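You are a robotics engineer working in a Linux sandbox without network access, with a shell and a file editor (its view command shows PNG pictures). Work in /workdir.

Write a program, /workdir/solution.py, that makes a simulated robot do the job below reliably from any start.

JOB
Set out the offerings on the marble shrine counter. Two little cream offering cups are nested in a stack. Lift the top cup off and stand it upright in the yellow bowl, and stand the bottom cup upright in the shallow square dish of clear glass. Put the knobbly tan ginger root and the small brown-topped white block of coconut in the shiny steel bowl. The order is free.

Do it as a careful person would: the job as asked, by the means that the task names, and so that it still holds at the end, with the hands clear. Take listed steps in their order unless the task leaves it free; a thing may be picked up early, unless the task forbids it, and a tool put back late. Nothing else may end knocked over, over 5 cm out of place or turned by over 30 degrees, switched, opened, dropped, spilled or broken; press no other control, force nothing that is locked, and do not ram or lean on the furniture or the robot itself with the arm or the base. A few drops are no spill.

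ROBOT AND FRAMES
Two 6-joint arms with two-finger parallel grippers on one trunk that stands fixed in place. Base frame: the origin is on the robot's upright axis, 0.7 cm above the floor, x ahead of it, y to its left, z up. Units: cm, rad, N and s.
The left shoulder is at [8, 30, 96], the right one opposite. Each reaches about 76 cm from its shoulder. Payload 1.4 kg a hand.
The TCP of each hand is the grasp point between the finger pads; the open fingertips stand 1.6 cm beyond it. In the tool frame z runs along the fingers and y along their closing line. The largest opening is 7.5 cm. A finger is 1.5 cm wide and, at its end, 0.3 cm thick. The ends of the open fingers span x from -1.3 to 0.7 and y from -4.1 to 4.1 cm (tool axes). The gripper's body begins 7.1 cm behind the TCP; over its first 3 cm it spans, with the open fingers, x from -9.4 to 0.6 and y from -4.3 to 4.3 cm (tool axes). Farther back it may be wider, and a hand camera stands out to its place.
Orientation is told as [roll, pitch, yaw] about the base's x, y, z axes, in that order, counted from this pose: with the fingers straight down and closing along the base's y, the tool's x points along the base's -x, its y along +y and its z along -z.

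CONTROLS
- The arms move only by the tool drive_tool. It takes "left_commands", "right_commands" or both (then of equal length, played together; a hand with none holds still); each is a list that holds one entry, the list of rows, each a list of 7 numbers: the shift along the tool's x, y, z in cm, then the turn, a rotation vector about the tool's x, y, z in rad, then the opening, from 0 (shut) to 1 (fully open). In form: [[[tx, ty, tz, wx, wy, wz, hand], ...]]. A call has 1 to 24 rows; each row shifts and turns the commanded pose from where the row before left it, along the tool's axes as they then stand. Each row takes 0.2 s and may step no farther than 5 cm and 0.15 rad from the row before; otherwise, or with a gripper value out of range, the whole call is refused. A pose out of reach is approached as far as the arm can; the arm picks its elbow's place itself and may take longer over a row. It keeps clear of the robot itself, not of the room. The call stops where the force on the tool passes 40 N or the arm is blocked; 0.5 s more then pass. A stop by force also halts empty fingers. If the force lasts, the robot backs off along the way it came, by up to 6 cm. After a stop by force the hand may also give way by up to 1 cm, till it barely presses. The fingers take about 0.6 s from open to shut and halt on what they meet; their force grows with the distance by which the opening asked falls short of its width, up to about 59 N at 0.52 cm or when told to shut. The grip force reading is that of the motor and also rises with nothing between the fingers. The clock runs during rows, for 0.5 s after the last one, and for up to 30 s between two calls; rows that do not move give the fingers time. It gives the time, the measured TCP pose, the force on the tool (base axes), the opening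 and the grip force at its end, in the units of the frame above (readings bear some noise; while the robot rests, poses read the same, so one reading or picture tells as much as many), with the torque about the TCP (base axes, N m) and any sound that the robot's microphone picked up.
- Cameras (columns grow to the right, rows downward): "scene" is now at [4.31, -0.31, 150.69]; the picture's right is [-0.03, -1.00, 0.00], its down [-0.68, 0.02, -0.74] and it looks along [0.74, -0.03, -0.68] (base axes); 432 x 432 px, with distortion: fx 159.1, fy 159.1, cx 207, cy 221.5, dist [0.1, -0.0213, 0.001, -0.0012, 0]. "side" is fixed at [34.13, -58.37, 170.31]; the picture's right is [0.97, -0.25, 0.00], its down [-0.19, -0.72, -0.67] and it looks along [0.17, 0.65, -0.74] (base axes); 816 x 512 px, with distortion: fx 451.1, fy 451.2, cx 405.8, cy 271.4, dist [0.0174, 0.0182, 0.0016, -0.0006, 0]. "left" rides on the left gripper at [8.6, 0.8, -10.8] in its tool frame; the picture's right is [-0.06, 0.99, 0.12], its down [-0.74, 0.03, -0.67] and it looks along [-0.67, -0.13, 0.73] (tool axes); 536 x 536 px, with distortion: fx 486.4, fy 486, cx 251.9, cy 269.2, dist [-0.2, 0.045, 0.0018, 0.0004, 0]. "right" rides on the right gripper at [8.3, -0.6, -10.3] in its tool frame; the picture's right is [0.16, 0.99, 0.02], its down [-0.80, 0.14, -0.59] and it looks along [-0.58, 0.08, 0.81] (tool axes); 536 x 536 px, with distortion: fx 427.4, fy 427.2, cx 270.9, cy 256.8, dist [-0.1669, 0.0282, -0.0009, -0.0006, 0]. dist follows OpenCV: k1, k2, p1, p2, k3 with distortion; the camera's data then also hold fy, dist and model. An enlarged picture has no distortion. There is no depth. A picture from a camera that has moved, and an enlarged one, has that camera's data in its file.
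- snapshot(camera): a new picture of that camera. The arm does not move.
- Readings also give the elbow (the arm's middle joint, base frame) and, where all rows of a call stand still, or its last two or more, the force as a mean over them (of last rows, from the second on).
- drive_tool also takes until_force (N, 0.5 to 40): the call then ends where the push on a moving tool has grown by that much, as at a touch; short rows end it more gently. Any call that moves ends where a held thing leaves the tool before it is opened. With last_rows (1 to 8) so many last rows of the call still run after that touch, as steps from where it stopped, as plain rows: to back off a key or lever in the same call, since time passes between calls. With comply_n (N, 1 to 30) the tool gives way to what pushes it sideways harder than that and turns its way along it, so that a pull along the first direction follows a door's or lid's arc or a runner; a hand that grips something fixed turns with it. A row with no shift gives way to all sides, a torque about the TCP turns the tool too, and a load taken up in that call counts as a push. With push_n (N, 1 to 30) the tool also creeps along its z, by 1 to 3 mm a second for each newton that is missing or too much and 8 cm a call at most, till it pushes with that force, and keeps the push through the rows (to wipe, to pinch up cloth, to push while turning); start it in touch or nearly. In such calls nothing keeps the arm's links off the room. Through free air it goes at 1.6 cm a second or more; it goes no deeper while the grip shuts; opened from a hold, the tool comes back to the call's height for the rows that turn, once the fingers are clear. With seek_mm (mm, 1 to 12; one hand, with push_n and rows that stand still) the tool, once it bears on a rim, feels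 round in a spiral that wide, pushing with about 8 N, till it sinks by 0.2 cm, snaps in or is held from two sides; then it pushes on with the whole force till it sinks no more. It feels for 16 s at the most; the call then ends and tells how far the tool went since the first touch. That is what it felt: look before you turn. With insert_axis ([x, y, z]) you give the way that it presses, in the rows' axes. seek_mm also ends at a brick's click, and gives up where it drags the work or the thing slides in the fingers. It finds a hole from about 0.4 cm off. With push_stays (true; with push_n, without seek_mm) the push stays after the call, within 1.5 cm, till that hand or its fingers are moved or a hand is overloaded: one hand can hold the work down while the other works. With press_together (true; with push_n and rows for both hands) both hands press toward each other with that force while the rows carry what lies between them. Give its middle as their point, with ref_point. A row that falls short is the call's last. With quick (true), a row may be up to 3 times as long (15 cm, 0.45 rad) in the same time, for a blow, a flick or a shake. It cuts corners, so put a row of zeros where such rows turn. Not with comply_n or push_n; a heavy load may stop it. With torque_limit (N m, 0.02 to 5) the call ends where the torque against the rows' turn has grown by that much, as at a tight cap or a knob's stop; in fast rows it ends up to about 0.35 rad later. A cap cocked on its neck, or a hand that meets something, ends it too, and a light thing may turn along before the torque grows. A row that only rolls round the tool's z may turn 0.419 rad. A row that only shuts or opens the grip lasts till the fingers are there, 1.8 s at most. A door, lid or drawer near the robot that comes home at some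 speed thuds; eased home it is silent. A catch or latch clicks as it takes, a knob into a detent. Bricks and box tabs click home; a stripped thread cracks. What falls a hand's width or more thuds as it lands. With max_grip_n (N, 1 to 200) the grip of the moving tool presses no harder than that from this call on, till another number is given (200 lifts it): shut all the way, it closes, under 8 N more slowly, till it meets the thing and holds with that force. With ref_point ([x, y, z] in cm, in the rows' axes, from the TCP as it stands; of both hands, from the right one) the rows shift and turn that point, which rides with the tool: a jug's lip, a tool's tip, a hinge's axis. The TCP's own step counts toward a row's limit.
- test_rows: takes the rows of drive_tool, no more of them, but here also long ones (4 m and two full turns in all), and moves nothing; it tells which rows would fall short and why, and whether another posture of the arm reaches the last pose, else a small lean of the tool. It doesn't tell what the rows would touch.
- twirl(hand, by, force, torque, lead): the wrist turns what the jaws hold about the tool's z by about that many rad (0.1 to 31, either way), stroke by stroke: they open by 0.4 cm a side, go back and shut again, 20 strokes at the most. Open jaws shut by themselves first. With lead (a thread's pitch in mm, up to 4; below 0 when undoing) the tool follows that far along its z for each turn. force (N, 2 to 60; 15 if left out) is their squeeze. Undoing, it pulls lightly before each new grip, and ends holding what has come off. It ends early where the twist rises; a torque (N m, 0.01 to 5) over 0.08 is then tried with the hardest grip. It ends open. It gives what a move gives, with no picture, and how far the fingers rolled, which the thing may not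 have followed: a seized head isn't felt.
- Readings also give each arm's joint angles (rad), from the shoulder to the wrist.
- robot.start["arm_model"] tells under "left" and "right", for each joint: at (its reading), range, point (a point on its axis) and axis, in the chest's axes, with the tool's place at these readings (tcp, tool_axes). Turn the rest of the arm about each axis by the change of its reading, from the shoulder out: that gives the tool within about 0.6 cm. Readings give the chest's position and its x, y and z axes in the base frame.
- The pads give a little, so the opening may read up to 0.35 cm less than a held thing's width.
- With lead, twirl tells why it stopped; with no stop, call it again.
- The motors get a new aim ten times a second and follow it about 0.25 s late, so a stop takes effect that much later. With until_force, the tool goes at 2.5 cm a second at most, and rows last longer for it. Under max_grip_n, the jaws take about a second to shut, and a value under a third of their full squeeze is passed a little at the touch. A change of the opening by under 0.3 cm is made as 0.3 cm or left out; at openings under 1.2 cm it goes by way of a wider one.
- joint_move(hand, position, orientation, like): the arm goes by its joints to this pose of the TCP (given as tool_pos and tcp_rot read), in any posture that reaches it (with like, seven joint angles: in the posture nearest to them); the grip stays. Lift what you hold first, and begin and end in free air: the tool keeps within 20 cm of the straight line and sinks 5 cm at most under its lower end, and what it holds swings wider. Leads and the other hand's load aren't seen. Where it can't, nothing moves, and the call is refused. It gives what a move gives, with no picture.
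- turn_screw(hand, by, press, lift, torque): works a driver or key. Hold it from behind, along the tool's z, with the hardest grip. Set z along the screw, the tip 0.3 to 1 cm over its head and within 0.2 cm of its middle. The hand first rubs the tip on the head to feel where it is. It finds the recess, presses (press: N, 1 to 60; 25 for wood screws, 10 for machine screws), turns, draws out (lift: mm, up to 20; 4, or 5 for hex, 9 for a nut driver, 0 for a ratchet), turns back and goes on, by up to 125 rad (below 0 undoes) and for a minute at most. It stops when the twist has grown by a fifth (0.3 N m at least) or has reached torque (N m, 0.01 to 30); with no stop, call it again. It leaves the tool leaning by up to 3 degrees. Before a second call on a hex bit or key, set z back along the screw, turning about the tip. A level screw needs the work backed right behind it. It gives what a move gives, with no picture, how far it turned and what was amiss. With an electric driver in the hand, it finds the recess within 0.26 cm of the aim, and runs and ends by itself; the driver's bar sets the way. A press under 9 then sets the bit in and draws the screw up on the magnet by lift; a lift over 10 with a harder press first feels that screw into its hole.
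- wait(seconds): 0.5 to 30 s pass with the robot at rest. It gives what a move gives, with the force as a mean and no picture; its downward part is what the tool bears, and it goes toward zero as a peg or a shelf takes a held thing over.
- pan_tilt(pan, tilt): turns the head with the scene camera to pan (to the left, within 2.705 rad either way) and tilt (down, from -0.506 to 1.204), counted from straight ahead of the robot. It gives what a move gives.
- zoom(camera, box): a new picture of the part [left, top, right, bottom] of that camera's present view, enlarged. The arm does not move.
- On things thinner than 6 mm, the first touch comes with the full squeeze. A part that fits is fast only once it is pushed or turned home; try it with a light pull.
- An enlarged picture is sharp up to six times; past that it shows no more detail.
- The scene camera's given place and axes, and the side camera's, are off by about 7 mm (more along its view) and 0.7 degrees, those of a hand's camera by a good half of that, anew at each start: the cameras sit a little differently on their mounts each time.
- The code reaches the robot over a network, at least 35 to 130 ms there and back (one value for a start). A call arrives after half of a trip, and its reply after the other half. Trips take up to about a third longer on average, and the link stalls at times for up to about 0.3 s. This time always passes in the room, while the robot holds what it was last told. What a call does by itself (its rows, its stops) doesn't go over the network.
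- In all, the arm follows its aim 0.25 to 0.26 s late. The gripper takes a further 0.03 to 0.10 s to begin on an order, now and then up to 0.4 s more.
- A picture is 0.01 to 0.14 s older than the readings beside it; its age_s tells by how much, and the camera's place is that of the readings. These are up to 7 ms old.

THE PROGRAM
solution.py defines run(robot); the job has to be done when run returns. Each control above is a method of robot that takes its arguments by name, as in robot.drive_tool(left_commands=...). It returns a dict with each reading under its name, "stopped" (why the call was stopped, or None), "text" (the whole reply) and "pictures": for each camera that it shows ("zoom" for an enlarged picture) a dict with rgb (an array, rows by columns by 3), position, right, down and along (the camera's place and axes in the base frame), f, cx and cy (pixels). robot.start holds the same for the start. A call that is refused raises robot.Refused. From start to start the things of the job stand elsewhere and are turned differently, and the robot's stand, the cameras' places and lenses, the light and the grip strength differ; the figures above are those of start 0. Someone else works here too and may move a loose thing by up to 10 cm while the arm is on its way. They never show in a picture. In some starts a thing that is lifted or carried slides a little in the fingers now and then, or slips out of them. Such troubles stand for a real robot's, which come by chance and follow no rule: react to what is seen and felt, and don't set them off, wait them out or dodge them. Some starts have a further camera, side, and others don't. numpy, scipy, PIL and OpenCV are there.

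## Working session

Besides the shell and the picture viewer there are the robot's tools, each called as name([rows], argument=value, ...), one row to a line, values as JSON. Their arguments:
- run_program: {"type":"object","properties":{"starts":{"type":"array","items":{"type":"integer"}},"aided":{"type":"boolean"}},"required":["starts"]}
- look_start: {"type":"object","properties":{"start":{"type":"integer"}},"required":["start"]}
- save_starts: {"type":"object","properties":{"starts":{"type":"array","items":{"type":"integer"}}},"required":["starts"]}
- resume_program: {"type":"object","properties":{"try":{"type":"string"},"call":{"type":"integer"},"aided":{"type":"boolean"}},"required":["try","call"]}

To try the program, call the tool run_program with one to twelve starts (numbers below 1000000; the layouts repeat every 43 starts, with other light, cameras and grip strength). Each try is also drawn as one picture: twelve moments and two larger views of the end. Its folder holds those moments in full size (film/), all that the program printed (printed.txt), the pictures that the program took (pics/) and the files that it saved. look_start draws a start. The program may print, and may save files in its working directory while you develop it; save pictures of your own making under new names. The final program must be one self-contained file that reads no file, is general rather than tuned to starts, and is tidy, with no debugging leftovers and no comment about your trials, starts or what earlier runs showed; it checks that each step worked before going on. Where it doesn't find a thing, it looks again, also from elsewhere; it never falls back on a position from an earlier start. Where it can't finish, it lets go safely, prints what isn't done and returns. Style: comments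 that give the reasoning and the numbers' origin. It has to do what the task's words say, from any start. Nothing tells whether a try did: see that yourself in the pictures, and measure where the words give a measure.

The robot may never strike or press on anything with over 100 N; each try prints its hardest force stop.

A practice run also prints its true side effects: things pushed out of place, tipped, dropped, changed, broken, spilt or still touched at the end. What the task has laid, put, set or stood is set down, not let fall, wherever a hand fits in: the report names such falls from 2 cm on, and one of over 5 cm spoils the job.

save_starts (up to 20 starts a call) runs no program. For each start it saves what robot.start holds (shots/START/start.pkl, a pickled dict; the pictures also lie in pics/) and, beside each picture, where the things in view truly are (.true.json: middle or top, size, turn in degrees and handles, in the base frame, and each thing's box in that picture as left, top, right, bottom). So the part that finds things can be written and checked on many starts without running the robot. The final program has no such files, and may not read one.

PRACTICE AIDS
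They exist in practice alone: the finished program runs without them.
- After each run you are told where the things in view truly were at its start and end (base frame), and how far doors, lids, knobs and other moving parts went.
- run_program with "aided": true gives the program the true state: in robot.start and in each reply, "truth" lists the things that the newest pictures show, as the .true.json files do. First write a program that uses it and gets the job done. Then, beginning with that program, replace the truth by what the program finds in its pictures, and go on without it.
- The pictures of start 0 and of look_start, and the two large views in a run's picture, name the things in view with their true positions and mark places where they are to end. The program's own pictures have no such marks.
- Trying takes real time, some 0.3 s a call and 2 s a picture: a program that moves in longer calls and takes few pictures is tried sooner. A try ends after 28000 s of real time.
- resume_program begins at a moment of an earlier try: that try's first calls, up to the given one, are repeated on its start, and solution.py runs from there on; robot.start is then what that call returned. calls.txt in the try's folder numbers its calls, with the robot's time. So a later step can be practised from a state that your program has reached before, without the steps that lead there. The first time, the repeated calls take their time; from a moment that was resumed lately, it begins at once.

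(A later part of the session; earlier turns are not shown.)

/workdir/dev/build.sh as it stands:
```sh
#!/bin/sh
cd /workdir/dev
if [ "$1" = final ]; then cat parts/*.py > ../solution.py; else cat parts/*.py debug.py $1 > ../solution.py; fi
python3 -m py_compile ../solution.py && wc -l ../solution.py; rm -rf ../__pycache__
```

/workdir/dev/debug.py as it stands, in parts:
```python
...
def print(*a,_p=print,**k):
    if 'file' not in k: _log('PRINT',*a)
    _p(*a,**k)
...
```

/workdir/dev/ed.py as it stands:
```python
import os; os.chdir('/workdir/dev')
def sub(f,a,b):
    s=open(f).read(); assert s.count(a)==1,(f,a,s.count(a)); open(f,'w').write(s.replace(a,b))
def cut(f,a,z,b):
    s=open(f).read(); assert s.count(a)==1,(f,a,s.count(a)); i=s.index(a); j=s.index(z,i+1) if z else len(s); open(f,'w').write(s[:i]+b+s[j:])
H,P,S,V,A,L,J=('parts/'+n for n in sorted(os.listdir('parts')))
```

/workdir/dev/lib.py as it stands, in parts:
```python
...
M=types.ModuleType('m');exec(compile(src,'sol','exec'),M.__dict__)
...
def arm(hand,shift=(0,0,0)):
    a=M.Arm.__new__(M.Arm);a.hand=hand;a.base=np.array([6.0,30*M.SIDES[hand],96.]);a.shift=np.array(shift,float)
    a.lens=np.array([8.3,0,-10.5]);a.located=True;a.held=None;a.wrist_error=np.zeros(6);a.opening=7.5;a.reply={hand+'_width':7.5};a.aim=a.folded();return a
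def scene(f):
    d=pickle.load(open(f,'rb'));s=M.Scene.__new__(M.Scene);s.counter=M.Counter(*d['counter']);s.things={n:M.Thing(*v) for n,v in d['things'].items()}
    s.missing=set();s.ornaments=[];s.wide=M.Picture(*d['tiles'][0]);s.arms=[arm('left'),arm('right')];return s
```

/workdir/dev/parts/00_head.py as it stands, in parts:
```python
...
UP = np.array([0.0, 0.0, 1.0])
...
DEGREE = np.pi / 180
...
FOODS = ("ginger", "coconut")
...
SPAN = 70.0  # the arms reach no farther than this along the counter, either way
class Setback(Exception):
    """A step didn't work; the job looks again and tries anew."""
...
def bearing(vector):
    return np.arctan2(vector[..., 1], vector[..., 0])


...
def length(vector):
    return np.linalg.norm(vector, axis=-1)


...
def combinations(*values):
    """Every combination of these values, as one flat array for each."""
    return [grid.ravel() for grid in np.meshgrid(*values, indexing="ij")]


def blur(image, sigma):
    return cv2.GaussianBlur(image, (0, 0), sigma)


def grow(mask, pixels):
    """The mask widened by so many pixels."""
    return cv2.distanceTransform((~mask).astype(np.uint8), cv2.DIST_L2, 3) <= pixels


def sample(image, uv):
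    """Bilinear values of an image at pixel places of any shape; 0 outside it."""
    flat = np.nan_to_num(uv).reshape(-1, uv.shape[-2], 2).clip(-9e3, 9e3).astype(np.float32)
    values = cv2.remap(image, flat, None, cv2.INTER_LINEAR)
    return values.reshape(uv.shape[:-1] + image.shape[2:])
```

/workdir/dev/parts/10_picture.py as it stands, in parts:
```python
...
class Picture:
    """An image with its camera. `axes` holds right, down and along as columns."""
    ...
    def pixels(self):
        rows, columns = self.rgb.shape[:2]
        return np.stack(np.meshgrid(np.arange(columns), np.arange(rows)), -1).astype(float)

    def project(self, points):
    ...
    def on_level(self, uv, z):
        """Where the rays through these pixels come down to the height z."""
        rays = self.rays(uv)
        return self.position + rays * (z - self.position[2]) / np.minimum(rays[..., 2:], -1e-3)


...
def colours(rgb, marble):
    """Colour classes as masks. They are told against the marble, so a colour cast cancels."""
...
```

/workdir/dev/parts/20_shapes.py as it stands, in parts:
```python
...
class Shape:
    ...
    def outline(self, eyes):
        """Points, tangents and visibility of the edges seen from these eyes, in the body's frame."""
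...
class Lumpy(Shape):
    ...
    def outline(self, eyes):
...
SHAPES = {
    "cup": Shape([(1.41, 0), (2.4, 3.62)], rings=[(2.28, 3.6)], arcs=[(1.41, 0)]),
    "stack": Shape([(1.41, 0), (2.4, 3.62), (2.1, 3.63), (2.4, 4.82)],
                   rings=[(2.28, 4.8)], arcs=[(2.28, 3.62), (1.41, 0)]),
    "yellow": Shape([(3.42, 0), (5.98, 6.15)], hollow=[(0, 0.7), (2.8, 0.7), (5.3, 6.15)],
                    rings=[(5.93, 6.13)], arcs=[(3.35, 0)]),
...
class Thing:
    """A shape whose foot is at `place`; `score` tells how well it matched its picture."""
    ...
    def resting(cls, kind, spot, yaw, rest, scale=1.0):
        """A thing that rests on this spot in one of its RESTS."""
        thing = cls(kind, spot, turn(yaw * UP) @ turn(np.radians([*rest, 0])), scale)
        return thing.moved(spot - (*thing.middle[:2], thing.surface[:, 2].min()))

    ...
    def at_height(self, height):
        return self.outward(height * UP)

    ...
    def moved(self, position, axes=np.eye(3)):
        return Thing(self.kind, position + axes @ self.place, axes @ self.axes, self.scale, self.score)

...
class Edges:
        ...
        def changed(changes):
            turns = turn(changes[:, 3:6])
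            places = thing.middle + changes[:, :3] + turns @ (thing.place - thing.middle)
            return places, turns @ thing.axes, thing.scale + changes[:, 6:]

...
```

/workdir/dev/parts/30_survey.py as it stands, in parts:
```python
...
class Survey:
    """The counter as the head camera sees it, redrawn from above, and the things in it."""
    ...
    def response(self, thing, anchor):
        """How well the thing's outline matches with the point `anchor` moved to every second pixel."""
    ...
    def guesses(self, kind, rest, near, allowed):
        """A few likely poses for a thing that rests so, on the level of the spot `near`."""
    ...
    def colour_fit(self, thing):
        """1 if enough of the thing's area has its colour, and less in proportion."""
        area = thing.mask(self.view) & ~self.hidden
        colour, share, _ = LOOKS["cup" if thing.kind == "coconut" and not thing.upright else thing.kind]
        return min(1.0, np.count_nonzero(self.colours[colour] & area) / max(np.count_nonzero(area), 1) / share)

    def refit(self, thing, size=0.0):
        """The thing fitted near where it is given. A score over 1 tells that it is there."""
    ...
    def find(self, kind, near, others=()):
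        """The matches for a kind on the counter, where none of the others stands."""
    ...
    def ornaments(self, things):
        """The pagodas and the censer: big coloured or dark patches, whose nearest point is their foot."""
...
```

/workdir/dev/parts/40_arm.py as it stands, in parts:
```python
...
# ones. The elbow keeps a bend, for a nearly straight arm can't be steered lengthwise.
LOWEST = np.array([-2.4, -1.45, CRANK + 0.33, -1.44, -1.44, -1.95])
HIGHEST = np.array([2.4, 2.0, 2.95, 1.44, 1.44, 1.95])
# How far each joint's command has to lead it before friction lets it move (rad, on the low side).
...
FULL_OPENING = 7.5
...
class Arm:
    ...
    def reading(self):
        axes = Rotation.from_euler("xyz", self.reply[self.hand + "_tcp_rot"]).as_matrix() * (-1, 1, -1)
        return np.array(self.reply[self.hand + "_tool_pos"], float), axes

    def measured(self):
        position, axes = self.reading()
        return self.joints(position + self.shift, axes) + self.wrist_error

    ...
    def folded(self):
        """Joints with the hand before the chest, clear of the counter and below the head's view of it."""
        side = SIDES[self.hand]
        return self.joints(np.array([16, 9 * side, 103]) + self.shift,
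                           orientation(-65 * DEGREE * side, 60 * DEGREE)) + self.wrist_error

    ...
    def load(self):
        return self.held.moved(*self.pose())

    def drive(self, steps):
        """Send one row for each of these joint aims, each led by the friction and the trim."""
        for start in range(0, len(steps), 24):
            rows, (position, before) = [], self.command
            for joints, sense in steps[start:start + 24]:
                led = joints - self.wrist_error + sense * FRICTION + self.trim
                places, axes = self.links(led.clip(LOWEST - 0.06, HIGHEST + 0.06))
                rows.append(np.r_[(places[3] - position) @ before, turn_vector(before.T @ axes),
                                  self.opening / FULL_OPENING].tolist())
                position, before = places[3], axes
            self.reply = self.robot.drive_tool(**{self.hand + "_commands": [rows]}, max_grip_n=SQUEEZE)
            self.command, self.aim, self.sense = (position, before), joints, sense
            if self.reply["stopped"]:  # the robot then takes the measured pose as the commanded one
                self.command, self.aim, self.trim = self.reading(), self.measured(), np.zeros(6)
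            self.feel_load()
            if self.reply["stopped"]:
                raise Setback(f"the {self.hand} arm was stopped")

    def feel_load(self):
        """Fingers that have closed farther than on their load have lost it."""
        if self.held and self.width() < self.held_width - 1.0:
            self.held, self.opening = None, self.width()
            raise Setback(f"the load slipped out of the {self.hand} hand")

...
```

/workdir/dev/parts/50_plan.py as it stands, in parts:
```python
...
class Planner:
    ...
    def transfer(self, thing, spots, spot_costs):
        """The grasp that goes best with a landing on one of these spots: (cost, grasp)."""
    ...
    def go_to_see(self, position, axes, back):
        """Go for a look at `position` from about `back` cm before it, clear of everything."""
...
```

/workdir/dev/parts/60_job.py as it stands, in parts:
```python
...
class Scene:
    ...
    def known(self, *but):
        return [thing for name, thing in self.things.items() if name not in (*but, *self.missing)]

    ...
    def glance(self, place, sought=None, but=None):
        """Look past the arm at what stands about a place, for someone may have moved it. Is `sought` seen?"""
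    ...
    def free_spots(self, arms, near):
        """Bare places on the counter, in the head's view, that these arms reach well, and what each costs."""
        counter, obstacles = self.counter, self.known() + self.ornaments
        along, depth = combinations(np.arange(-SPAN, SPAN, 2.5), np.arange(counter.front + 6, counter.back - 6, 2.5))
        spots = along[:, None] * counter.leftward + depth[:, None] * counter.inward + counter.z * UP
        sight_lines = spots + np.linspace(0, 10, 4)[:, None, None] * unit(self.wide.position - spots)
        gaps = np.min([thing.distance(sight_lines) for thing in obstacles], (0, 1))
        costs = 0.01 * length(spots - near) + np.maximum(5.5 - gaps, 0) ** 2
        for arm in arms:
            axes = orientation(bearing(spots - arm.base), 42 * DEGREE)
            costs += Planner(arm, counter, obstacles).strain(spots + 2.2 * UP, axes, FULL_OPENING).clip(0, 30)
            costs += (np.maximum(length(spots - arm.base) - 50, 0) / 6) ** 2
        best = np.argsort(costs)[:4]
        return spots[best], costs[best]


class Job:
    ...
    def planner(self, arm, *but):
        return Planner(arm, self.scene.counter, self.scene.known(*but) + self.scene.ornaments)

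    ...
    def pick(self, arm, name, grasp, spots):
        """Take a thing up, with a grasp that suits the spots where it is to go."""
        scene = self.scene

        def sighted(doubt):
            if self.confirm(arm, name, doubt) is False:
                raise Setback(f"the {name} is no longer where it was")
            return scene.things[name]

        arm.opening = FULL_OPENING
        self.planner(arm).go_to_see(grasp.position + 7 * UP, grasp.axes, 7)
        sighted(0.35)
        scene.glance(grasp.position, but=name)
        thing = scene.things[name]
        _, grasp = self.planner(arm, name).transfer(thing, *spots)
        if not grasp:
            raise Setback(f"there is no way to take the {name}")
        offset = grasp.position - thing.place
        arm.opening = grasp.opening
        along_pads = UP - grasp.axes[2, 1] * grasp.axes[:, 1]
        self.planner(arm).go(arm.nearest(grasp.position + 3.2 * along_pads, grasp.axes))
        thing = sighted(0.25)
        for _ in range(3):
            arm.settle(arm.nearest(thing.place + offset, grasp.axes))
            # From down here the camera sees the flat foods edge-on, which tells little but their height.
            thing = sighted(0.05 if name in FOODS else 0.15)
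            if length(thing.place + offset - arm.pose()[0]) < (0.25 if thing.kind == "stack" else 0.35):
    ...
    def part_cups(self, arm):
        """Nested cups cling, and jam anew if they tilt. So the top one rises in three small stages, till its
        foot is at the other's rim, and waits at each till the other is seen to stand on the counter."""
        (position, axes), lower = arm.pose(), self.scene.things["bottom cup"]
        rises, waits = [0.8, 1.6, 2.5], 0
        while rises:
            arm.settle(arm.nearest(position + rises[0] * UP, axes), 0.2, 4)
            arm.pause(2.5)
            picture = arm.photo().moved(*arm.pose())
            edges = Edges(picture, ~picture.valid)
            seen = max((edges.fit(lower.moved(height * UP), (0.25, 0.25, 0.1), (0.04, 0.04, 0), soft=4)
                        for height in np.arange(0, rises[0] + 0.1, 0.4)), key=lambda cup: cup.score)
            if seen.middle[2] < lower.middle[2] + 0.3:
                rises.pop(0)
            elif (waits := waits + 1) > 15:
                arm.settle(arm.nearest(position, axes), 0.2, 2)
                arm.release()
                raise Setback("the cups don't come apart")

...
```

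```bash
cd /workdir/dev; cat parts/30_survey.py; cat debug.py lib.py
```

```text
# ------------------------------------------------- the counter from the head

class Counter:
    """The marble top: its height, the heading to its wall, and how far off its edge and the wall are."""

    def __init__(self, z, yaw, front, back):
        self.z, self.yaw, self.front, self.back = z, yaw, front, back
        self.inward, self.leftward = heading(yaw), heading(yaw + np.pi / 2)
        self.middle = self.inward * (front + back) / 2 + z * UP

    def covers(self, points, margin=0.0):
        depth = points @ self.inward
        return (depth > self.front + margin) & (depth < self.back - margin)

    def distance(self, points):
        """Distance from the counter and its wall; the edge is known to a centimetre or so."""
        depth = points @ self.inward
        return np.minimum(np.maximum(points[..., 2] - self.z, self.front - 1.2 - depth), self.back - 1.2 - depth)


def counter_heading(picture, pan, z):
    """The heading, near the head's, across which the longest straight lines run."""
    image = blur(np.log(top_view([picture], 65 * heading(pan) + z * UP, pan, (150, 130), 3).rgb + 20), 0.8)

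    def straightness(degrees):
        warp = cv2.getRotationMatrix2D((225, 195), -degrees, 1) - [0, 0, 75]
        strip = cv2.warpAffine(image, warp, (300, 210))
        return (np.median(np.gradient(strip, axis=0), 1) ** 2).sum()

    return pan + max(np.arange(-25, 25.1, 0.5), key=straightness) * DEGREE


def find_counter(pictures, yaw, z, per_cm, arms):
    """The counter is the band with veins; the wall behind it and the doors below it are plain."""
    view = top_view(pictures, 65 * heading(yaw) + z * UP, yaw, (110, 80), per_cm)
    change = np.abs(np.gradient(blur(np.log(view.rgb.mean(-1) + 20), 0.3 * per_cm), axis=1))
    change[~view.valid | covered(view, arms)] = 0
    veined = np.percentile(change, 60, axis=1)
    gain = np.cumsum(np.minimum(veined / (np.percentile(veined, 80) + 1e-9), 0.7) - 0.35)
    last = np.argmax(gain - np.minimum.accumulate(gain))
    first = np.argmin(gain[:last + 1])
    # The band ends at the lower edge of the slab's front face, which is veined too.
    return Counter(z, yaw, view.on_level([0, last], z - SLAB) @ heading(yaw),
                   view.on_level([0, first], z) @ heading(yaw))


class Survey:
    """The counter as the head camera sees it, redrawn from above, and the things in it."""

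    PER_CM = 10  # about the detail that the head camera's enlargements hold at the counter

    def __init__(self, pictures, counter, arms, first=None):
        self.counter = counter
        self.view = top_view(pictures, counter.middle + 4 * counter.inward, counter.yaw,
                             (2 * SPAN, counter.back - counter.front + 20), self.PER_CM)
        self.hidden = covered(self.view, arms) | ~self.view.valid
        self.ground = self.view.on_level(self.view.pixels(), counter.z)
        self.top = counter.covers(self.ground, 0.5) & ~self.hidden
        self.colours = colours(self.view.rgb, self.top)
        self.edges = Edges(self.view, self.hidden)
        # A thing that has left its place is where the view differs from the first one.
        self.changed = ~self.hidden
        if first:
            change = np.log((self.view.rgb + 20) / (first.view.rgb + 20))
            change = (change - np.median(change[self.top], 0)) * ~self.hidden[..., None]
            self.changed = length(blur(change, 3)) > 0.12

    def response(self, thing, anchor):
        """How well the thing's outline matches with the point `anchor` moved to every second pixel."""
        points, tangents = thing.outline(self.view.position)
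        if thing.upright:  # its top rings alone, for they look alike all over the counter
            top = thing.inward(points)[:, 2] > 0.9 * thing.shape.height
            points, tangents = points[top], tangents[top]
        uv = self.view.project(points)
        u, v = unit(self.view.project(points + 0.01 * tangents) - uv).T
        uv = np.round((uv - self.view.project(anchor)) / 2).astype(int)
        half = np.abs(uv).max()
        kernel = np.zeros((2 * half + 1, 2 * half + 1, 2), np.float32)
        kernel[uv[:, 1] + half, uv[:, 0] + half] = np.column_stack([v * v - u * u, -2 * u * v]) / (len(u) + 40)
        field = self.edges.field(2.0)[::2, ::2]
        return sum(cv2.filter2D(field[..., i], -1, kernel[..., i], borderType=cv2.BORDER_CONSTANT)
                   for i in (0, 1))

    def guesses(self, kind, rest, near, allowed):
        """A few likely poses for a thing that rests so, on the level of the spot `near`."""
        if kind in FOODS:
            yaws, scales = np.arange(0, 360 if kind == "ginger" or any(rest) else 180, 45), [1.0]
        elif kind == "glass":  # its faint double rim matches only at nearly the right turn and size
            yaws, scales = np.arange(0, 90, 4.5), [0.9, 0.95, 1.0, 1.05]
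        else:
            yaws, scales = np.arange(0, 360, 12 if rest[1] else 360), [1.0]
        models = [Thing.resting(kind, near, yaw * DEGREE, rest, scale) for yaw in yaws for scale in scales]
        anchor = models[0].middle if kind in FOODS or any(rest) else models[0].at_height(SHAPES[kind].height)
        shifts = self.view.on_level(self.view.pixels()[::2, ::2], anchor[2]) - anchor
        likely = self.changed[::2, ::2] | (length(shifts) < 3)
        if kind in FOODS:  # a small warm patch on a plain ground
            warm = np.float32((self.colours["warm"] & ~self.hidden)[::2, ::2] & likely)
            responses = [blur(warm, 4) - 1.5 * blur(warm, 11)]
        else:
            responses = (self.response(model, anchor) for model in models)
        best, which = -1.0, 0
        for index, response in enumerate(responses):
            best, which = np.maximum(best, response), np.where(response > best, index, which)
        best = best * allowed(near + shifts) * grow(likely, 8)
        peaks = np.argwhere((best == ndimage.maximum_filter(best, 9)) & (best > max(0.5 * best.max(), 0.05)))
        for row, column in sorted(peaks, key=lambda peak: -best[tuple(peak)])[:5]:
            for model in models if kind in FOODS else [models[which[row, column]]]:
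                yield model.moved(shifts[row, column])

    def colour_fit(self, thing):
        """1 if enough of the thing's area has its colour, and less in proportion."""
        area = thing.mask(self.view) & ~self.hidden
        colour, share, _ = LOOKS["cup" if thing.kind == "coconut" and not thing.upright else thing.kind]
        return min(1.0, np.count_nonzero(self.colours[colour] & area) / max(np.count_nonzero(area), 1) / share)

    def refit(self, thing, size=0.0):
        """The thing fitted near where it is given. A score over 1 tells that it is there."""
        yaw = 0.3 if thing.kind in FOODS or not thing.upright else 0.05 * thing.shape.square
        thing = self.edges.fit(thing, twist=(0, 0, yaw), size=size)
        # A short stretch of outline matches by chance more easily than a long one.
        shown = sample(self.edges.field(0), self.view.project(thing.outline(self.view.position)[0]))[:, 2].sum()
        thing.score *= self.colour_fit(thing) * shown / (shown + 20) / LOOKS[thing.kind][2]
        return thing

    def matches(self, kind, rests, near, allowed):
        return [self.refit(guess, 0.025) for rest in rests
                for guess in self.guesses(kind, rest, near, allowed) if self.colour_fit(guess) > 0.5]

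    def without(self, mask):
        """This survey with a further part of it counted as hidden."""
        part = copy.copy(self)
        part.hidden = self.hidden | mask
        part.edges = Edges(self.view, part.hidden)
        return part

    def find(self, kind, near, others=()):
        """The matches for a kind on the counter, where none of the others stands."""
        def free(places):
            gaps = [length((places - other.middle) * LEVEL) - other.shape.wall[0, 0] for other in others]
            whole = np.abs(places @ self.counter.leftward) < SPAN - 5
            return self.counter.covers(places) & whole & np.all(np.array(gaps) > 1.3, 0)

        # What shows within the rim of another thing isn't on the counter.
        part = self.without(np.any([hull_mask(self.view, other.rim()) for other in others], 0))
        return part.matches(kind, RESTS.get(kind, [(0, 0)]), np.array([*near[:2], self.counter.z]), free)

    def find_in(self, kind, vessel):
        """The matches for a kind on the floor of a vessel, whose near wall hides a part of them."""
        shape = vessel.shape
        rim = vessel.rim(shape.top[-2, 0])
        near_wall = vessel.mask(self.view) & ~hull_mask(self.view, np.vstack([rim, rim + 5 * UP]))
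        rests = [*RESTS[kind], (0, 45)]  # here it may also lean on the wall
        return self.without(near_wall).matches(kind, rests, vessel.at_height(shape.floor),
                                               lambda places: shape.radii(vessel.inward(places)) < shape.top[1, 0])

    def ornaments(self, things):
        """The pagodas and the censer: big coloured or dark patches, whose nearest point is their foot."""
        known = grow(covered(self.view, things), 4) | self.hidden
        known |= self.ground @ self.counter.inward < self.counter.front
        sight = (self.ground - self.view.position) * LEVEL
        found = []
        for kind, colour in (("pagoda", self.colours["warm"] | self.colours["yellow"]),
                             ("censer", self.colours["dark"])):
            labels, count = ndimage.label(grow(~grow(~colour | known, 12), 12))  # thin streaks go
            for label in range(1, count + 1):
                patch = sight[labels == label]
                if len(patch) > 50 * self.PER_CM ** 2:
                    radius, ranges = SHAPES[kind].wall[0, 0], length(patch)
                    way = unit(patch[ranges < ranges.min() + 2 * radius].mean(0))
                    place = self.view.position + way * (ranges.min() + 0.9 * radius)
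                    found.append(Thing(kind, [*place[:2], self.counter.z]))
        return found

    def chart(self, things):
        """The marble's brightness, and where nothing stands on it."""
        bare = ~grow(~self.top | ~self.colours["plain"] | covered(self.view, things), 3)
        return Chart(self.view, self.counter.z, np.dstack([np.log(self.view.rgb.mean(-1) + 10), bare]))


# ------------------------------------------ finding a hand by the marble's veins

def veins(grey, seen):
    """The fine pattern of an image, without its shading, from the seen pixels alone."""
    weight = seen.astype(np.float32)
    fine, coarse = (blur(grey * weight, sigma) / (blur(weight, sigma) + 1e-4) for sigma in (1, 5))
    return (fine - coarse) * weight


class Chart:
    """The veins of the marble as a map, on which a hand's camera finds its own pose."""

    def __init__(self, view, z, layers):
        self.view, self.z, self.layers = view, z, layers

    def matches(self, picture, hidden, window):
        """Points of the marble, and the pixels at which the picture shows their patch of veins."""
        rays = picture.rays(picture.pixels())
        ground = picture.position + rays * (self.z - picture.position[2]) / np.minimum(rays[..., 2:], -1e-3)
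        grey, bare = np.moveaxis(sample(self.layers, self.view.project(ground)), -1, 0)
        bare = (bare > 0.99) & (rays[..., 2] < -0.1) & ~hidden
        points, pixels = [], []
        if bare.sum() < 1000:
            return points, pixels
        plain = colours(picture.rgb, bare)["plain"] & ~hidden
        seen = np.pad(veins(np.log(picture.rgb.mean(-1) + 10), ~grow(~plain, 2)), window)
        drawn = veins(grey, bare)
        rows, columns = 17, 29  # wider than high, since the marble is seen at a slant
        for v, u in itertools.product(range(0, len(bare) - rows, 7), range(0, len(bare.T) - columns, 12)):
            if bare[v:v + rows, u:u + columns].mean() < 0.8:
                continue
            response = cv2.matchTemplate(seen[v:v + rows + 2 * window, u:u + columns + 2 * window],
                                         drawn[v:v + rows, u:u + columns], cv2.TM_CCOEFF_NORMED)
            _, peak, _, (i, j) = cv2.minMaxLoc(response)
            if peak > 0.5 and 0 < i < 2 * window and 0 < j < 2 * window:
                before, after = response[[j, j - 1], [i - 1, i]], response[[j, j + 1], [i + 1, i]]
                fraction = (after - before) / (4 * peak - 2 * before - 2 * after + 1e-6)
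                points.append(ground[v + rows // 2, u + columns // 2])
                pixels.append((u + columns // 2 + i - window, v + rows // 2 + j - window) + fraction)
        return np.array(points), np.array(pixels)

    def locate(self, picture, hidden, position, axes, doubt):
        """The true pose of the tool that carries this picture, or None if too few veins agree.

        `doubt` is 1 where the given pose may be off by 2 cm and 5 degrees, and less in proportion.
        """
        picture, hidden = picture.halved(), grow(hidden, 6)[::2, ::2]
        for window in (int(56 * doubt), 6, 3):
            points, pixels = self.matches(picture.moved(position, axes), hidden, window)
            if len(points) < 25:
                return None
            spread = np.array([1.5, 1.5, 1.2, 0.06, 0.06, 0.06]) * (window + 4) / 56

            def misses(change):
                step = change * spread
                return picture.moved(position + step[:3], turn(step[3:]) @ axes).project(points) - pixels

            change, agreeing = consensus(misses, 3.0 if window > 10 else 1.2)
            position, axes = position + (change * spread)[:3], turn((change * spread)[3:]) @ axes
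        return (position, axes) if agreeing >= max(25, len(points) / 2) else None


def consensus(misses, tolerance):
    """The six numbers, each about 1 in size, that bring most of `misses` under the tolerance."""
    first = misses(np.zeros(6))
    slopes = np.stack([(misses(step) - first) * 1e3 for step in np.eye(6) / 1e3], -1)
    triples = np.random.default_rng(0).integers(len(first), size=(1500, 3))
    a, b = slopes[triples].reshape(-1, 6, 6), first[triples].reshape(-1, 6, 1)
    tries = -np.linalg.solve(a.transpose(0, 2, 1) @ a + np.eye(6), a.transpose(0, 2, 1) @ b)[..., 0]
    errors = length(first + np.einsum("nij,kj->kni", slopes, tries)) / tolerance
    best = np.argmax(np.maximum(1 - errors ** 2, 0).sum(1) - 0.1 * (tries ** 2).sum(1))
    agree = errors[best] < 1
    fit = least_squares(lambda x: np.r_[misses(x)[agree].ravel(), x], tries[best], loss="soft_l1", f_scale=0.5)
    return fit.x, agree.sum()




# ===== development wrappers (not part of the final program)
import pickle as _pk, time as _tm, traceback as _tb
np.set_printoptions(precision=2,suppress=True,linewidth=200)
_NM={'offering cup':'cup','yellow dish':'yellow','glass ashtray':'glass','fresh ginger root':'ginger','weighing bowl':'steel','dried coconut piece':'coconut'}
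_G={'t':0,'n':0,'calls':0,'J':[],'tiles':[]}
def _log(*a):
    with open('log.txt','a') as f: print(f"{_G['calls']:3d} {_G['t']:6.1f}",*[f'{x:.2f}' if isinstance(x,(float,np.floating)) else x for x in a],file=f)
def _draw(pic,things,tag,flip=True,hidden=None):
    im=np.clip(pic.rgb,0,255).astype(np.uint8)[...,::-1].copy()
    if hidden is not None: cv2.drawContours(im,cv2.findContours(hidden.astype(np.uint8),1,1)[0],-1,(255,128,0),1)
    for th in things:
        p,t,v=th.shape.outline(th.inward(pic.position)[None])
        for u in pic.project(th.outward(p[0][v[0]])): cv2.circle(im,tuple(int(x) for x in np.round(u).clip(-999,9999)),1,(0,0,255),-1)
    if flip: im=im[::-1,::-1].copy()
    cv2.putText(im,f"{_G['calls']} {tag}",(4,22),0,.7,(0,255,255),2);cv2.imwrite(f"{'h' if flip else 's'}{_G['calls']:03d}.jpg",im)
def _wrap(cls,name,after):
    if not hasattr(cls,name): return
    f=getattr(cls,name)
    def g(self,*a,**k):
        t0=_tm.process_time();r=f(self,*a,**k);_G['dt']=_tm.process_time()-t0;after(self,r,*a,**k);return r
    setattr(cls,name,g)
def _ori(R): return f'yaw {bearing(R[:,2])/DEGREE:.0f} tilt {np.arccos(-R[2,2])/DEGREE:.0f}'
def _lean(th): return np.arccos(np.clip(th.axes[2,2],-1,1))/DEGREE
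def _cups(): return [(*t['centre'],t.get('tilt',0)) for n,t in _G['truth'].items() if n[:3]=='cup']
_wrap(Job,'__init__',lambda s,r,*a:_G.update(job=s))
def _td(s,r,p,*a):
    if _G['truth']: s.robot.snapshot(camera=s.hand)
    _log('  touch',s.pose()[0]-p,_cups())
_wrap(Arm,'touch_down',_td)
def _fit(s,r,th,*a,**k):
    _G['fit']=(s,r,th)
    if k.get('soft')==4: _log('   part',r.score,f"z {r.middle[2]-_G['job'].scene.things['bottom cup'].middle[2]:.2f} lean {_lean(r):.0f}",_cups())
_wrap(Edges,'fit',_fit)
_wrap(Chart,'locate',lambda s,r,*a:_G.update(loc=r is not None))
def _look(s,r,*a):
    _log('  look',s.hand[0],'reg' if _G['loc'] else 'NOREG',s.shift,s.wrist_error[3:]/DEGREE,*(['held',s.held.middle,f'lean {_lean(s.load()):.0f}',s.held.score] if s.held else []))
    _draw(r.picture,[s.load()] if s.held else [],'look')
_wrap(Arm,'look',_look)
_c=Job.confirm
def _confirm(s,arm,name,*a,**k):
    try: return _c(s,arm,name,*a,**k)
    finally:
        E,r,th=_G['fit'];r=r if 'pos' not in _G or E.picture.position is not _G['pos'] else Thing(r.kind,r.place,r.axes,1,-1.);_G['pos']=E.picture.position;_log('  confirm',name,r.score,r.place-th.place);_draw(E.picture,[r]+([arm.load()] if arm.held else []),f'{name} {r.score:.2f}')
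Job.confirm=_confirm
_wrap(Arm,'settle',lambda s,r,j,*a,**k:_log('  settle',s.pose()[0]-s.pose_at(j)[0],'trim',(s.trim*1e3).round().astype(int),'F',s.reply[s.hand+'_ft_force']))
_wrap(Arm,'grip',lambda s,r,o,*a:_log('  grip',float(o),'->',s.width(),s.reply[s.hand+'_finger_force']))
_wrap(Arm,'drive',lambda s,r,st,*a,**k:_G['J'].append((s.hand,len(st),s.aim,s.sense,s.trim,s.measured())))
_wrap(Planner,'transfer',lambda s,r,th,*a,**k:_log('transfer',s.arm.hand,th.kind,f"reach {length((th.place-s.arm.base)*LEVEL)-2:.0f}",*([r[0],'grasp',r[1].cost,_ori(r[1].axes),r[1].width] if r[1] else ['none']),f"{_G['dt']:.1f}s"))
_wrap(Survey,'__init__',lambda s,r,*a:_G.update(survey=s))
def _upd(s,r,*a,tag='survey',**k):
    _log(tag,*([f'z {s.counter.z:.1f} {s.counter.front:.0f}-{s.counter.back:.0f}'] if a else []),*[f'|{n[:3]} '+('MISSING' if n in s.missing else f'{t.place[0]:.1f},{t.place[1]:.1f} {t.score:.2f}'+'H'*int(s.is_home(n))+('' if t.upright else f' L{_lean(t):.0f}/{bearing(t.axes[:,2])/DEGREE:.0f}')) for n,t in s.things.items()],f"{_G['dt']:.1f}s")
    if tag=='survey' and _G['truth']: _log('  truth',*[f"|{n[:4]} {t['centre'][0]},{t['centre'][1]} y{t['yaw']:.0f} t{t.get('tilt',0)}" for n,t in _G['truth'].items()])
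    _draw(_G['survey'].view,s.known()+s.ornaments,'',False,_G['survey'].hidden)
_wrap(Scene,'review',_upd);_wrap(Scene,'glance',lambda s,r,*a,**k:_upd(s,r,tag='  glance'))
_wrap(Job,'landing',lambda s,r,*a:_log('  landing',r.cost,_ori(r.axes),'fall',r.fall,f"{_G['dt']:.1f}s"))
def _tiles(s,r,*a,**k):
    _pk.dump(dict(tiles=[(p.rgb.astype(np.uint8),p.position,p.axes,p.focal,p.centre) for p in r],counter=(s.counter.z,s.counter.yaw,s.counter.front,s.counter.back),
        things={n:(t.kind,t.place,t.axes,t.scale) for n,t in getattr(s,'things',{}).items()},truth=list(_G['truth'].values())),open(f"tiles{_G['calls']:03d}.pkl",'wb'))
_wrap(Scene,'enlargements',_tiles)
def _seek(s,r,sv,name):
    if sv.view.position[2]<140:
        _log('  handseek',name,name not in s.missing,s.things[name].place,s.things[name].score);_draw(sv.view,s.known(),'',False,sv.hidden)
_wrap(Scene,'seek',_seek)
class _Spy:
    def __init__(s,r): s._r=r;_G['truth']={}
    def __getattr__(s,n):
        f=getattr(s._r,n)
        if n in ('start','Refused'): return f
        def g(**k):
            r=f(**k);_G['calls']+=1;_G['t']=r.get('time_s',_G['t'])
            if r.get('stopped'): _log('STOPPED',r['stopped'])
            for key in r:
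                if 'reach' in key or 'sound' in key or 'heard' in key: _log('NOTE',key,r[key])
            cups=[t for t in r.get('truth',[]) if t['name']=='offering cup']
            for t in r.get('truth',[]):
                if t['name'] in _NM:
                    key=_NM[t['name']]
                    if key=='cup':
                        if len(cups)<2: continue
                        key+=str(cups.index(t))
                    o=_G['truth'].get(key)
                    if o and key in ('yellow','steel','glass') and length(np.subtract(o['centre'],t['centre']))>.35: _log('TRUTH moved',key,o['centre'],t['centre'])
                    _G['truth'][key]=t
            return r
        return g
_run=run
def print(*a,_p=print,**k):
    if 'file' not in k: _log('PRINT',*a)
    _p(*a,**k)
def run(robot):
    try: _run(_Spy(robot))
    except BaseException: _log(_tb.format_exc());raise
    finally: _pk.dump(_G['J'],open('joints.pkl','wb'));_log('end cpu',_tm.process_time())
import sys,pickle,json,numpy as np,types,os
src=''.join(open('/workdir/dev/parts/'+n).read() for n in sorted(os.listdir('/workdir/dev/parts')))
M=types.ModuleType('m');exec(compile(src,'sol','exec'),M.__dict__)
np.set_printoptions(precision=2,suppress=True,linewidth=200)
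def arm(hand,shift=(0,0,0)):
    a=M.Arm.__new__(M.Arm);a.hand=hand;a.base=np.array([6.0,30*M.SIDES[hand],96.]);a.shift=np.array(shift,float)
    a.lens=np.array([8.3,0,-10.5]);a.located=True;a.held=None;a.wrist_error=np.zeros(6);a.opening=7.5;a.reply={hand+'_width':7.5};a.aim=a.folded();return a
def scene(f):
    d=pickle.load(open(f,'rb'));s=M.Scene.__new__(M.Scene);s.counter=M.Counter(*d['counter']);s.things={n:M.Thing(*v) for n,v in d['things'].items()}
    s.missing=set();s.ornaments=[];s.wide=M.Picture(*d['tiles'][0]);s.arms=[arm('left'),arm('right')];return s
```

```bash
cd /workdir/dev; cp -r parts old/parts_run035; cat > e.py <<'EOF'
from ed import *
sub(A,'''            if self.reply["stopped"]:  # the robot then takes the measured pose as the commanded one
                self.command, self.aim, self.trim = self.reading(), self.measured(), np.zeros(6)
            self.feel_load()
            if self.reply["stopped"]:
                raise''','''            stopped = self.reply["stopped"] or "out of reach" in self.reply["text"]
            if stopped:  # the robot then takes the measured pose as the commanded one
                self.command, self.aim, self.trim = self.reading(), self.measured(), np.zeros(6)
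            self.feel_load()
            if stopped:
                raise''')
sub(A,'LOWEST = np.array([-2.4, -1.45,','LOWEST = np.array([-2.4, -1.05,')
sub(A,'HIGHEST = np.array([2.4, 2.0, 2.95,','HIGHEST = np.array([2.4, 2.0, 2.92,')
sub(J,'if seen.middle[2] < lower.middle[2] + 0.3:','if seen.middle[2] < lower.middle[2] + 0.22 + 0.13 * rises[0]:')
sub(J,'''        arm.opening = FULL_OPENING
        self.planner(arm).go_to_see(grasp.position + 7 * UP, grasp.axes, 7)
        sighted(0.35)
        scene.glance(grasp.position, but=name)
        thing = scene.things[name]
        _, grasp = self.planner(arm, name).transfer(thing, *spots)
        if not grasp:
            raise Setback(f"there is no way to take the {name}")
        offset = grasp.position - thing.place
''','''        arm.opening = FULL_OPENING
        self.planner(arm).go_to_see(grasp.position + 7 * UP, grasp.axes, 7)
        offset = grasp.position - scene.things[name].place
        thing = sighted(0.35)
        scene.glance(grasp.position, but=name)
        grasp = self.planner(arm, name).transfer(thing, *spots)[1] or grasp._replace(position=thing.place + offset)
        offset = grasp.position - thing.place
''')
sub(J,'''        along, depth = combinations(np.arange(-SPAN, SPAN, 2.5), np.arange(counter.front + 6, counter.back - 6, 2.5))
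''','''        # They stay about the things of the job, for a white ornament farther off may have gone unnoticed.
        ends = [thing.place @ counter.leftward for thing in self.things.values()]
        along, depth = combinations(np.arange(min(ends) - 15, max(ends) + 15, 2.5),
                                    np.arange(counter.front + 6, counter.back - 6, 2.5))
''')
EOF
python3 e.py; python3 - <<'EOF'
import sys; sys.path.insert(0,'/workdir/dev')
from lib import *
for h in ('left','right'): print(arm(h).folded())
d=pickle.load(open('/workdir/runs/034_start70/tiles115.pkl','rb'))
print(d['counter']); 
for n,v in d['things'].items(): print(n,v[0],v[1],v[3])
for t in d['truth']: print(t)
EOF
grep -n "^11[0-9]" /workdir/runs/034_start70/log.txt | cut -c1-250; ls /workdir/runs/034_start70 | tr '\n' ' '
```

```text
[-1.12 -0.95  2.46  0.58 -0.01  0.01]
[ 1.12 -0.95  2.46  0.58  0.01 -0.01]
(np.float64(96.68124882997138), np.float64(-0.005806224275206495), np.float64(30.632019887396766), np.float64(66.25000000000001))
yellow yellow [40.36 -4.94 96.68] 0.993402267560416
steel steel [51.81 16.81 96.68] 1.007664334757262
glass glass [ 36.29 -21.95  96.68] 1.0081094807983262
ginger ginger [48.99 55.72 96.67] 1.0067925502216017
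coconut coconut [48.87 42.39 96.68] 1.0013060657863517
top cup cup [40.3  -5.19 97.38] 1.0172664969757546
bottom cup cup [ 38.96 -37.81  96.68] 1.001737077467019
{'name': 'offering cup', 'centre': [41.3, -5.8, 98.0], 'size': [4.8, 4.6, 3.6], 'yaw': 166.0, 'tilt': 0, 'foot_top_z': [96.2, 99.8]}
{'name': 'yellow dish', 'centre': [41.1, -5.5, 98.8], 'size': [12.0, 11.4, 6.1], 'yaw': 60.0, 'tilt': 0, 'foot_top_z': [95.8, 101.9]}
{'name': 'offering cup', 'centre': [42.8, -48.3, 97.6], 'size': [4.8, 4.6, 3.6], 'yaw': 25.0, 'tilt': 76, 'foot_top_z': [94.2, 100.9]}
{'name': 'glass ashtray', 'centre': [37.1, -22.7, 97.0], 'size': [12.4, 12.4, 2.4], 'yaw': 167.0, 'tilt': 0, 'foot_top_z': [95.8, 98.2]}
{'name': 'fresh ginger root', 'centre': [49.1, 54.7, 96.9], 'size': [6.0, 3.8, 2.2], 'yaw': -67.0, 'tilt': 0, 'foot_top_z': [95.8, 98.0]}
{'name': 'weighing bowl', 'centre': [52.3, 16.2, 98.6], 'size': [13.2, 12.6, 5.6], 'yaw': -90.0, 'tilt': 0, 'foot_top_z': [95.8, 101.3]}
{'name': 'dried coconut piece', 'centre': [49.0, 41.5, 96.6], 'size': [4.1, 2.9, 1.6], 'yaw': 33.0, 'tilt': 0, 'foot_top_z': [95.8, 97.4]}
95:115  154.5 survey |yel 40.4,-4.9 1.56 |ste 51.8,16.8 1.45 |gla 36.3,-21.9 1.31 |gin 49.0,55.7 1.50 |coc 48.9,42.4 1.37 |top 40.3,-5.2 1.51H |bot MISSING 7.0s
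96:115  154.5   truth |cup0 41.3,-5.8 y166 t0 |yell 41.1,-5.5 y60 t0 |cup1 42.8,-48.3 y25 t76 |glas 37.1,-22.7 y167 t0 |ging 49.1,54.7 y-67 t0 |stee 52.3,16.2 y-90 t0 |coco 49.0,41.5 y33 t0
calls.txt film film.png h010.jpg h013.jpg h015.jpg h030.jpg h032.jpg h034.jpg h055.jpg h058.jpg h063.jpg h066.jpg h081.jpg h084.jpg h089.jpg h092.jpg h095.jpg h122.jpg h124.jpg h126.jpg h130.jpg h132.jpg h134.jpg joints.pkl log.txt pics printed.txt s008.jpg s011.jpg s053.jpg s056.jpg s079.jpg s082.jpg s115.jpg s120.jpg s122.jpg s124.jpg s126.jpg s130.jpg s132.jpg s134.jpg solution.py tiles008.pkl tiles011.pkl tiles053.pkl tiles056.pkl tiles079.pkl tiles082.pkl tiles115.pkl tiles120.pkl 
```

```bash
cd /workdir/dev; cat > t3.py <<'EOF'
from lib import *
import cv2
R='/workdir/runs/034_start70/'
def load(n):
    d=pickle.load(open(R+f'tiles{n}.pkl','rb'));return d,[M.Picture(*t) for t in d['tiles']]
d0,p0=load('008');d,p=load('115')
s=scene(R+'tiles115.pkl');C=s.counter
first=M.Survey(p0,C,s.arms);sv=M.Survey(p,C,s.arms,first)
s.missing={'bottom cup'}
s.ornaments=first.ornaments(s.known())
print([(o.kind,o.place) for o in s.ornaments])
last=s.things['bottom cup']
f=sv.find('cup',last.middle,s.known('bottom cup')+s.ornaments)
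for t in sorted(f,key=lambda t:-t.score)[:8]: print(t.middle,t.score,t.upright,M.bearing(t.axes[:,2])/M.DEGREE, sv.colour_fit(t))
for yaw in range(0,360,20):
    t=sv.refit(M.Thing.resting('cup',np.array([42,-47.5,C.z]),yaw*M.DEGREE,(0,75)),0.025);print(yaw,t.middle,round(t.score,2),round(M.bearing(t.axes[:,2])/M.DEGREE),sv.colour_fit(t))
uv=sv.view.project(np.array([42,-47.5,C.z+2])).astype(int)
im=sv.view.rgb.clip(0,255).astype(np.uint8)[...,::-1]
c=im[uv[1]-70:uv[1]+70,uv[0]-70:uv[0]+70];h=np.repeat((sv.changed*200).astype(np.uint8)[uv[1]-70:uv[1]+70,uv[0]-70:uv[0]+70,None],3,2)
cv2.imwrite('m.png',cv2.resize(np.hstack([c,h]),None,fx=3,fy=3))
EOF
python3 t3.py
```

```text
[('pagoda', array([58.31, 50.36, 96.68])), ('pagoda', array([ 55.91, -37.12,  96.68])), ('pagoda', array([ 55.92, -15.99,  96.68]))]
[ 42.05 -48.96  98.48] 0.8628778 False 92.69577359546108 1.0
[ 41.19 -47.22  98.55] 0.7997851 True 0.0 1.0
[ 41.17 -47.67  98.51] 0.78640854 False -43.95830433182681 1.0
[ 46.41 -47.06  98.5 ] 0.7440321 False 33.53721914797872 1.0
[41.94  0.64 98.48] 0.6734476 True 0.0 1.0
[ 36.83 -47.21  98.5 ] 0.6590761 False 31.341216912230113 1.0
[ 42.27 -47.45  98.43] 0.6449271 False -92.44207538167005 1.0
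[ 38.5  -49.32  98.5 ] 0.5553175 False 44.18933217401317 1.0
0 [ 41.74 -46.97  98.5 ] 1.15 -29 1.0
20 [ 41.44 -47.99  98.5 ] 0.73 24 1.0
40 [ 41.44 -47.98  98.5 ] 0.72 24 1.0
60 [ 42.02 -48.6   98.51] 0.69 96 1.0
80 [ 42.02 -48.58  98.52] 0.72 96 1.0
100 [ 42.71 -47.99  98.5 ] 0.98 115 1.0
120 [ 42.72 -48.    98.5 ] 0.99 115 1.0
140 [ 42.74 -48.03  98.5 ] 0.97 115 1.0
160 [ 42.57 -48.25  98.5 ] 0.82 166 1.0
180 [ 42.57 -48.25  98.5 ] 0.81 166 1.0
200 [ 41.53 -47.2   98.48] 0.7 -127 1.0
220 [ 41.58 -47.22  98.48] 0.72 -126 1.0
240 [ 41.52 -47.19  98.48] 0.73 -127 1.0
260 [ 41.53 -47.2   98.48] 0.71 -127 1.0
280 [ 41.58 -47.21  98.48] 0.67 -126 1.0
300 [ 41.18 -47.63  98.51] 0.72 -44 1.0
320 [ 41.74 -46.96  98.49] 1.16 -29 1.0
340 [ 41.74 -46.96  98.49] 1.17 -29 1.0
```

View /workdir/dev/m.png

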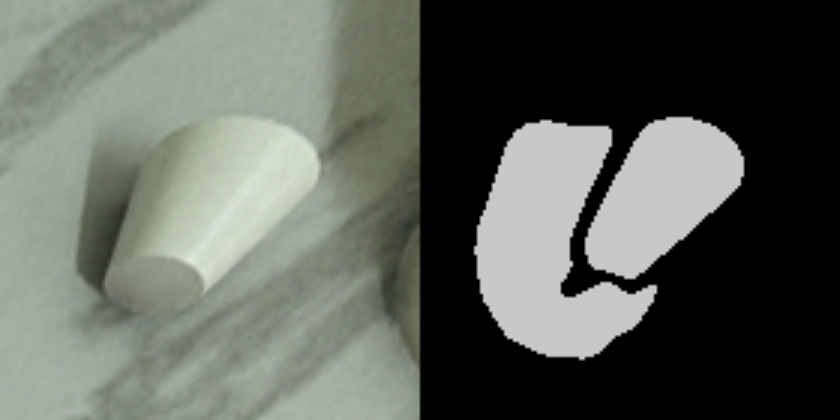

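```bash
cd /workdir/dev; cat > e.py <<'EOF'
from ed import *
cut(V,'    def guesses(self','    def colour_fit','''    def guesses(self, kind, rest, near, allowed):
        """A few likely poses for a thing that rests so, on the level of the spot `near`."""
        if kind in FOODS:
            yaws, scales = np.arange(0, 360 if kind == "ginger" or any(rest) else 180, 45), [1.0]
        elif kind == "glass":  # its faint double rim matches only at nearly the right turn and size
            yaws, scales = np.arange(0, 90, 4.5), [0.9, 0.95, 1.0, 1.05]
        else:
            yaws, scales = np.arange(0, 360, 12 if rest[1] else 360), [1.0]
        models = [Thing.resting(kind, near, yaw * DEGREE, rest, scale) for yaw in yaws for scale in scales]
        anchor = models[0].middle if kind in FOODS or any(rest) else models[0].at_height(SHAPES[kind].height)
        shifts = self.view.on_level(self.view.pixels()[::2, ::2], anchor[2]) - anchor
        likely = self.changed[::2, ::2] | (length(shifts) < 3)
        possible = allowed(near + shifts) & grow(likely, 8)
        if kind in FOODS:  # a small warm patch on a plain ground
            warm = np.float32((self.colours["warm"] & ~self.hidden)[::2, ::2] & likely)
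            return [model.moved(shifts[peak]) for peak in peaks((blur(warm, 4) - 1.5 * blur(warm, 11)) * possible)
                    for model in models]
        # A lying cup half matches itself at other headings, so each quarter of them gets its own say.
        found = []
        for group in np.array_split(models, 4 if rest[1] else 1):
            responses = np.array([self.response(model, anchor) for model in group])
            which = responses.argmax(0)
            found += [group[which[peak]].moved(shifts[peak]) for peak in peaks(responses.max(0) * possible)]
        return found

''')
sub(H,'''def sample(image, uv):''','''def peaks(image, count=5):
    """Rows and columns of the highest peaks of an image, down to half the highest."""
    tops = np.argwhere((image == ndimage.maximum_filter(image, 9)) & (image > max(0.5 * image.max(), 0.05)))
    return sorted(map(tuple, tops), key=lambda top: -image[top])[:count]


def sample(image, uv):''')
EOF
python3 e.py; time python3 t3.py | head -8; sh build.sh
```

```text
[('pagoda', array([58.31, 50.36, 96.68])), ('pagoda', array([ 55.91, -37.12,  96.68])), ('pagoda', array([ 55.92, -15.99,  96.68]))]
[ 42.05 -48.96  98.48] 0.8628778 False 92.69577359546108 1.0
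[ 42.05 -48.95  98.48] 0.8471021 False 92.86707477857455 1.0
[ 41.19 -47.22  98.55] 0.7997851 True 0.0 1.0
[ 41.17 -47.67  98.51] 0.78640854 False -43.95830433182681 1.0
[ 41.36 -47.11  98.48] 0.74936855 False -127.04787401385009 1.0
[ 46.41 -47.06  98.5 ] 0.7440321 False 33.53721914797872 1.0
[ 42.92 -48.26  98.48] 0.67526287 False -127.06563721344538 1.0
1737 ../solution.py
real	0m3.498s
user	0m3.576s
sys	0m0.189s
```

```bash
cd /workdir/dev; cat >> t3.py <<'EOF'
ims=[]
for yaw,p in ((-29,(41.74,-46.96)),(-44,(41.17,-47.67)),(92,(42.05,-48.96))):
    t=sv.refit(M.Thing.resting('cup',np.array([*p,C.z]),yaw*M.DEGREE,(0,75)),0.025);print(t.score,t.scale)
    c=cv2.resize(im[uv[1]-50:uv[1]+50,uv[0]-50:uv[0]+50],None,fx=4,fy=4)
    for u in sv.view.project(t.outline(sv.view.position)[0]): cv2.circle(c,tuple(int(x) for x in (u-uv+50.5)*4),2,(0,0,255),-1)
    ims.append(c)
cv2.imwrite('m.png',np.hstack(ims))
EOF
python3 t3.py | tail -3
```

```text
1.1990327 0.9845687295661469
0.7946236 1.010099095079229
0.8651775 0.9582592066837583
```

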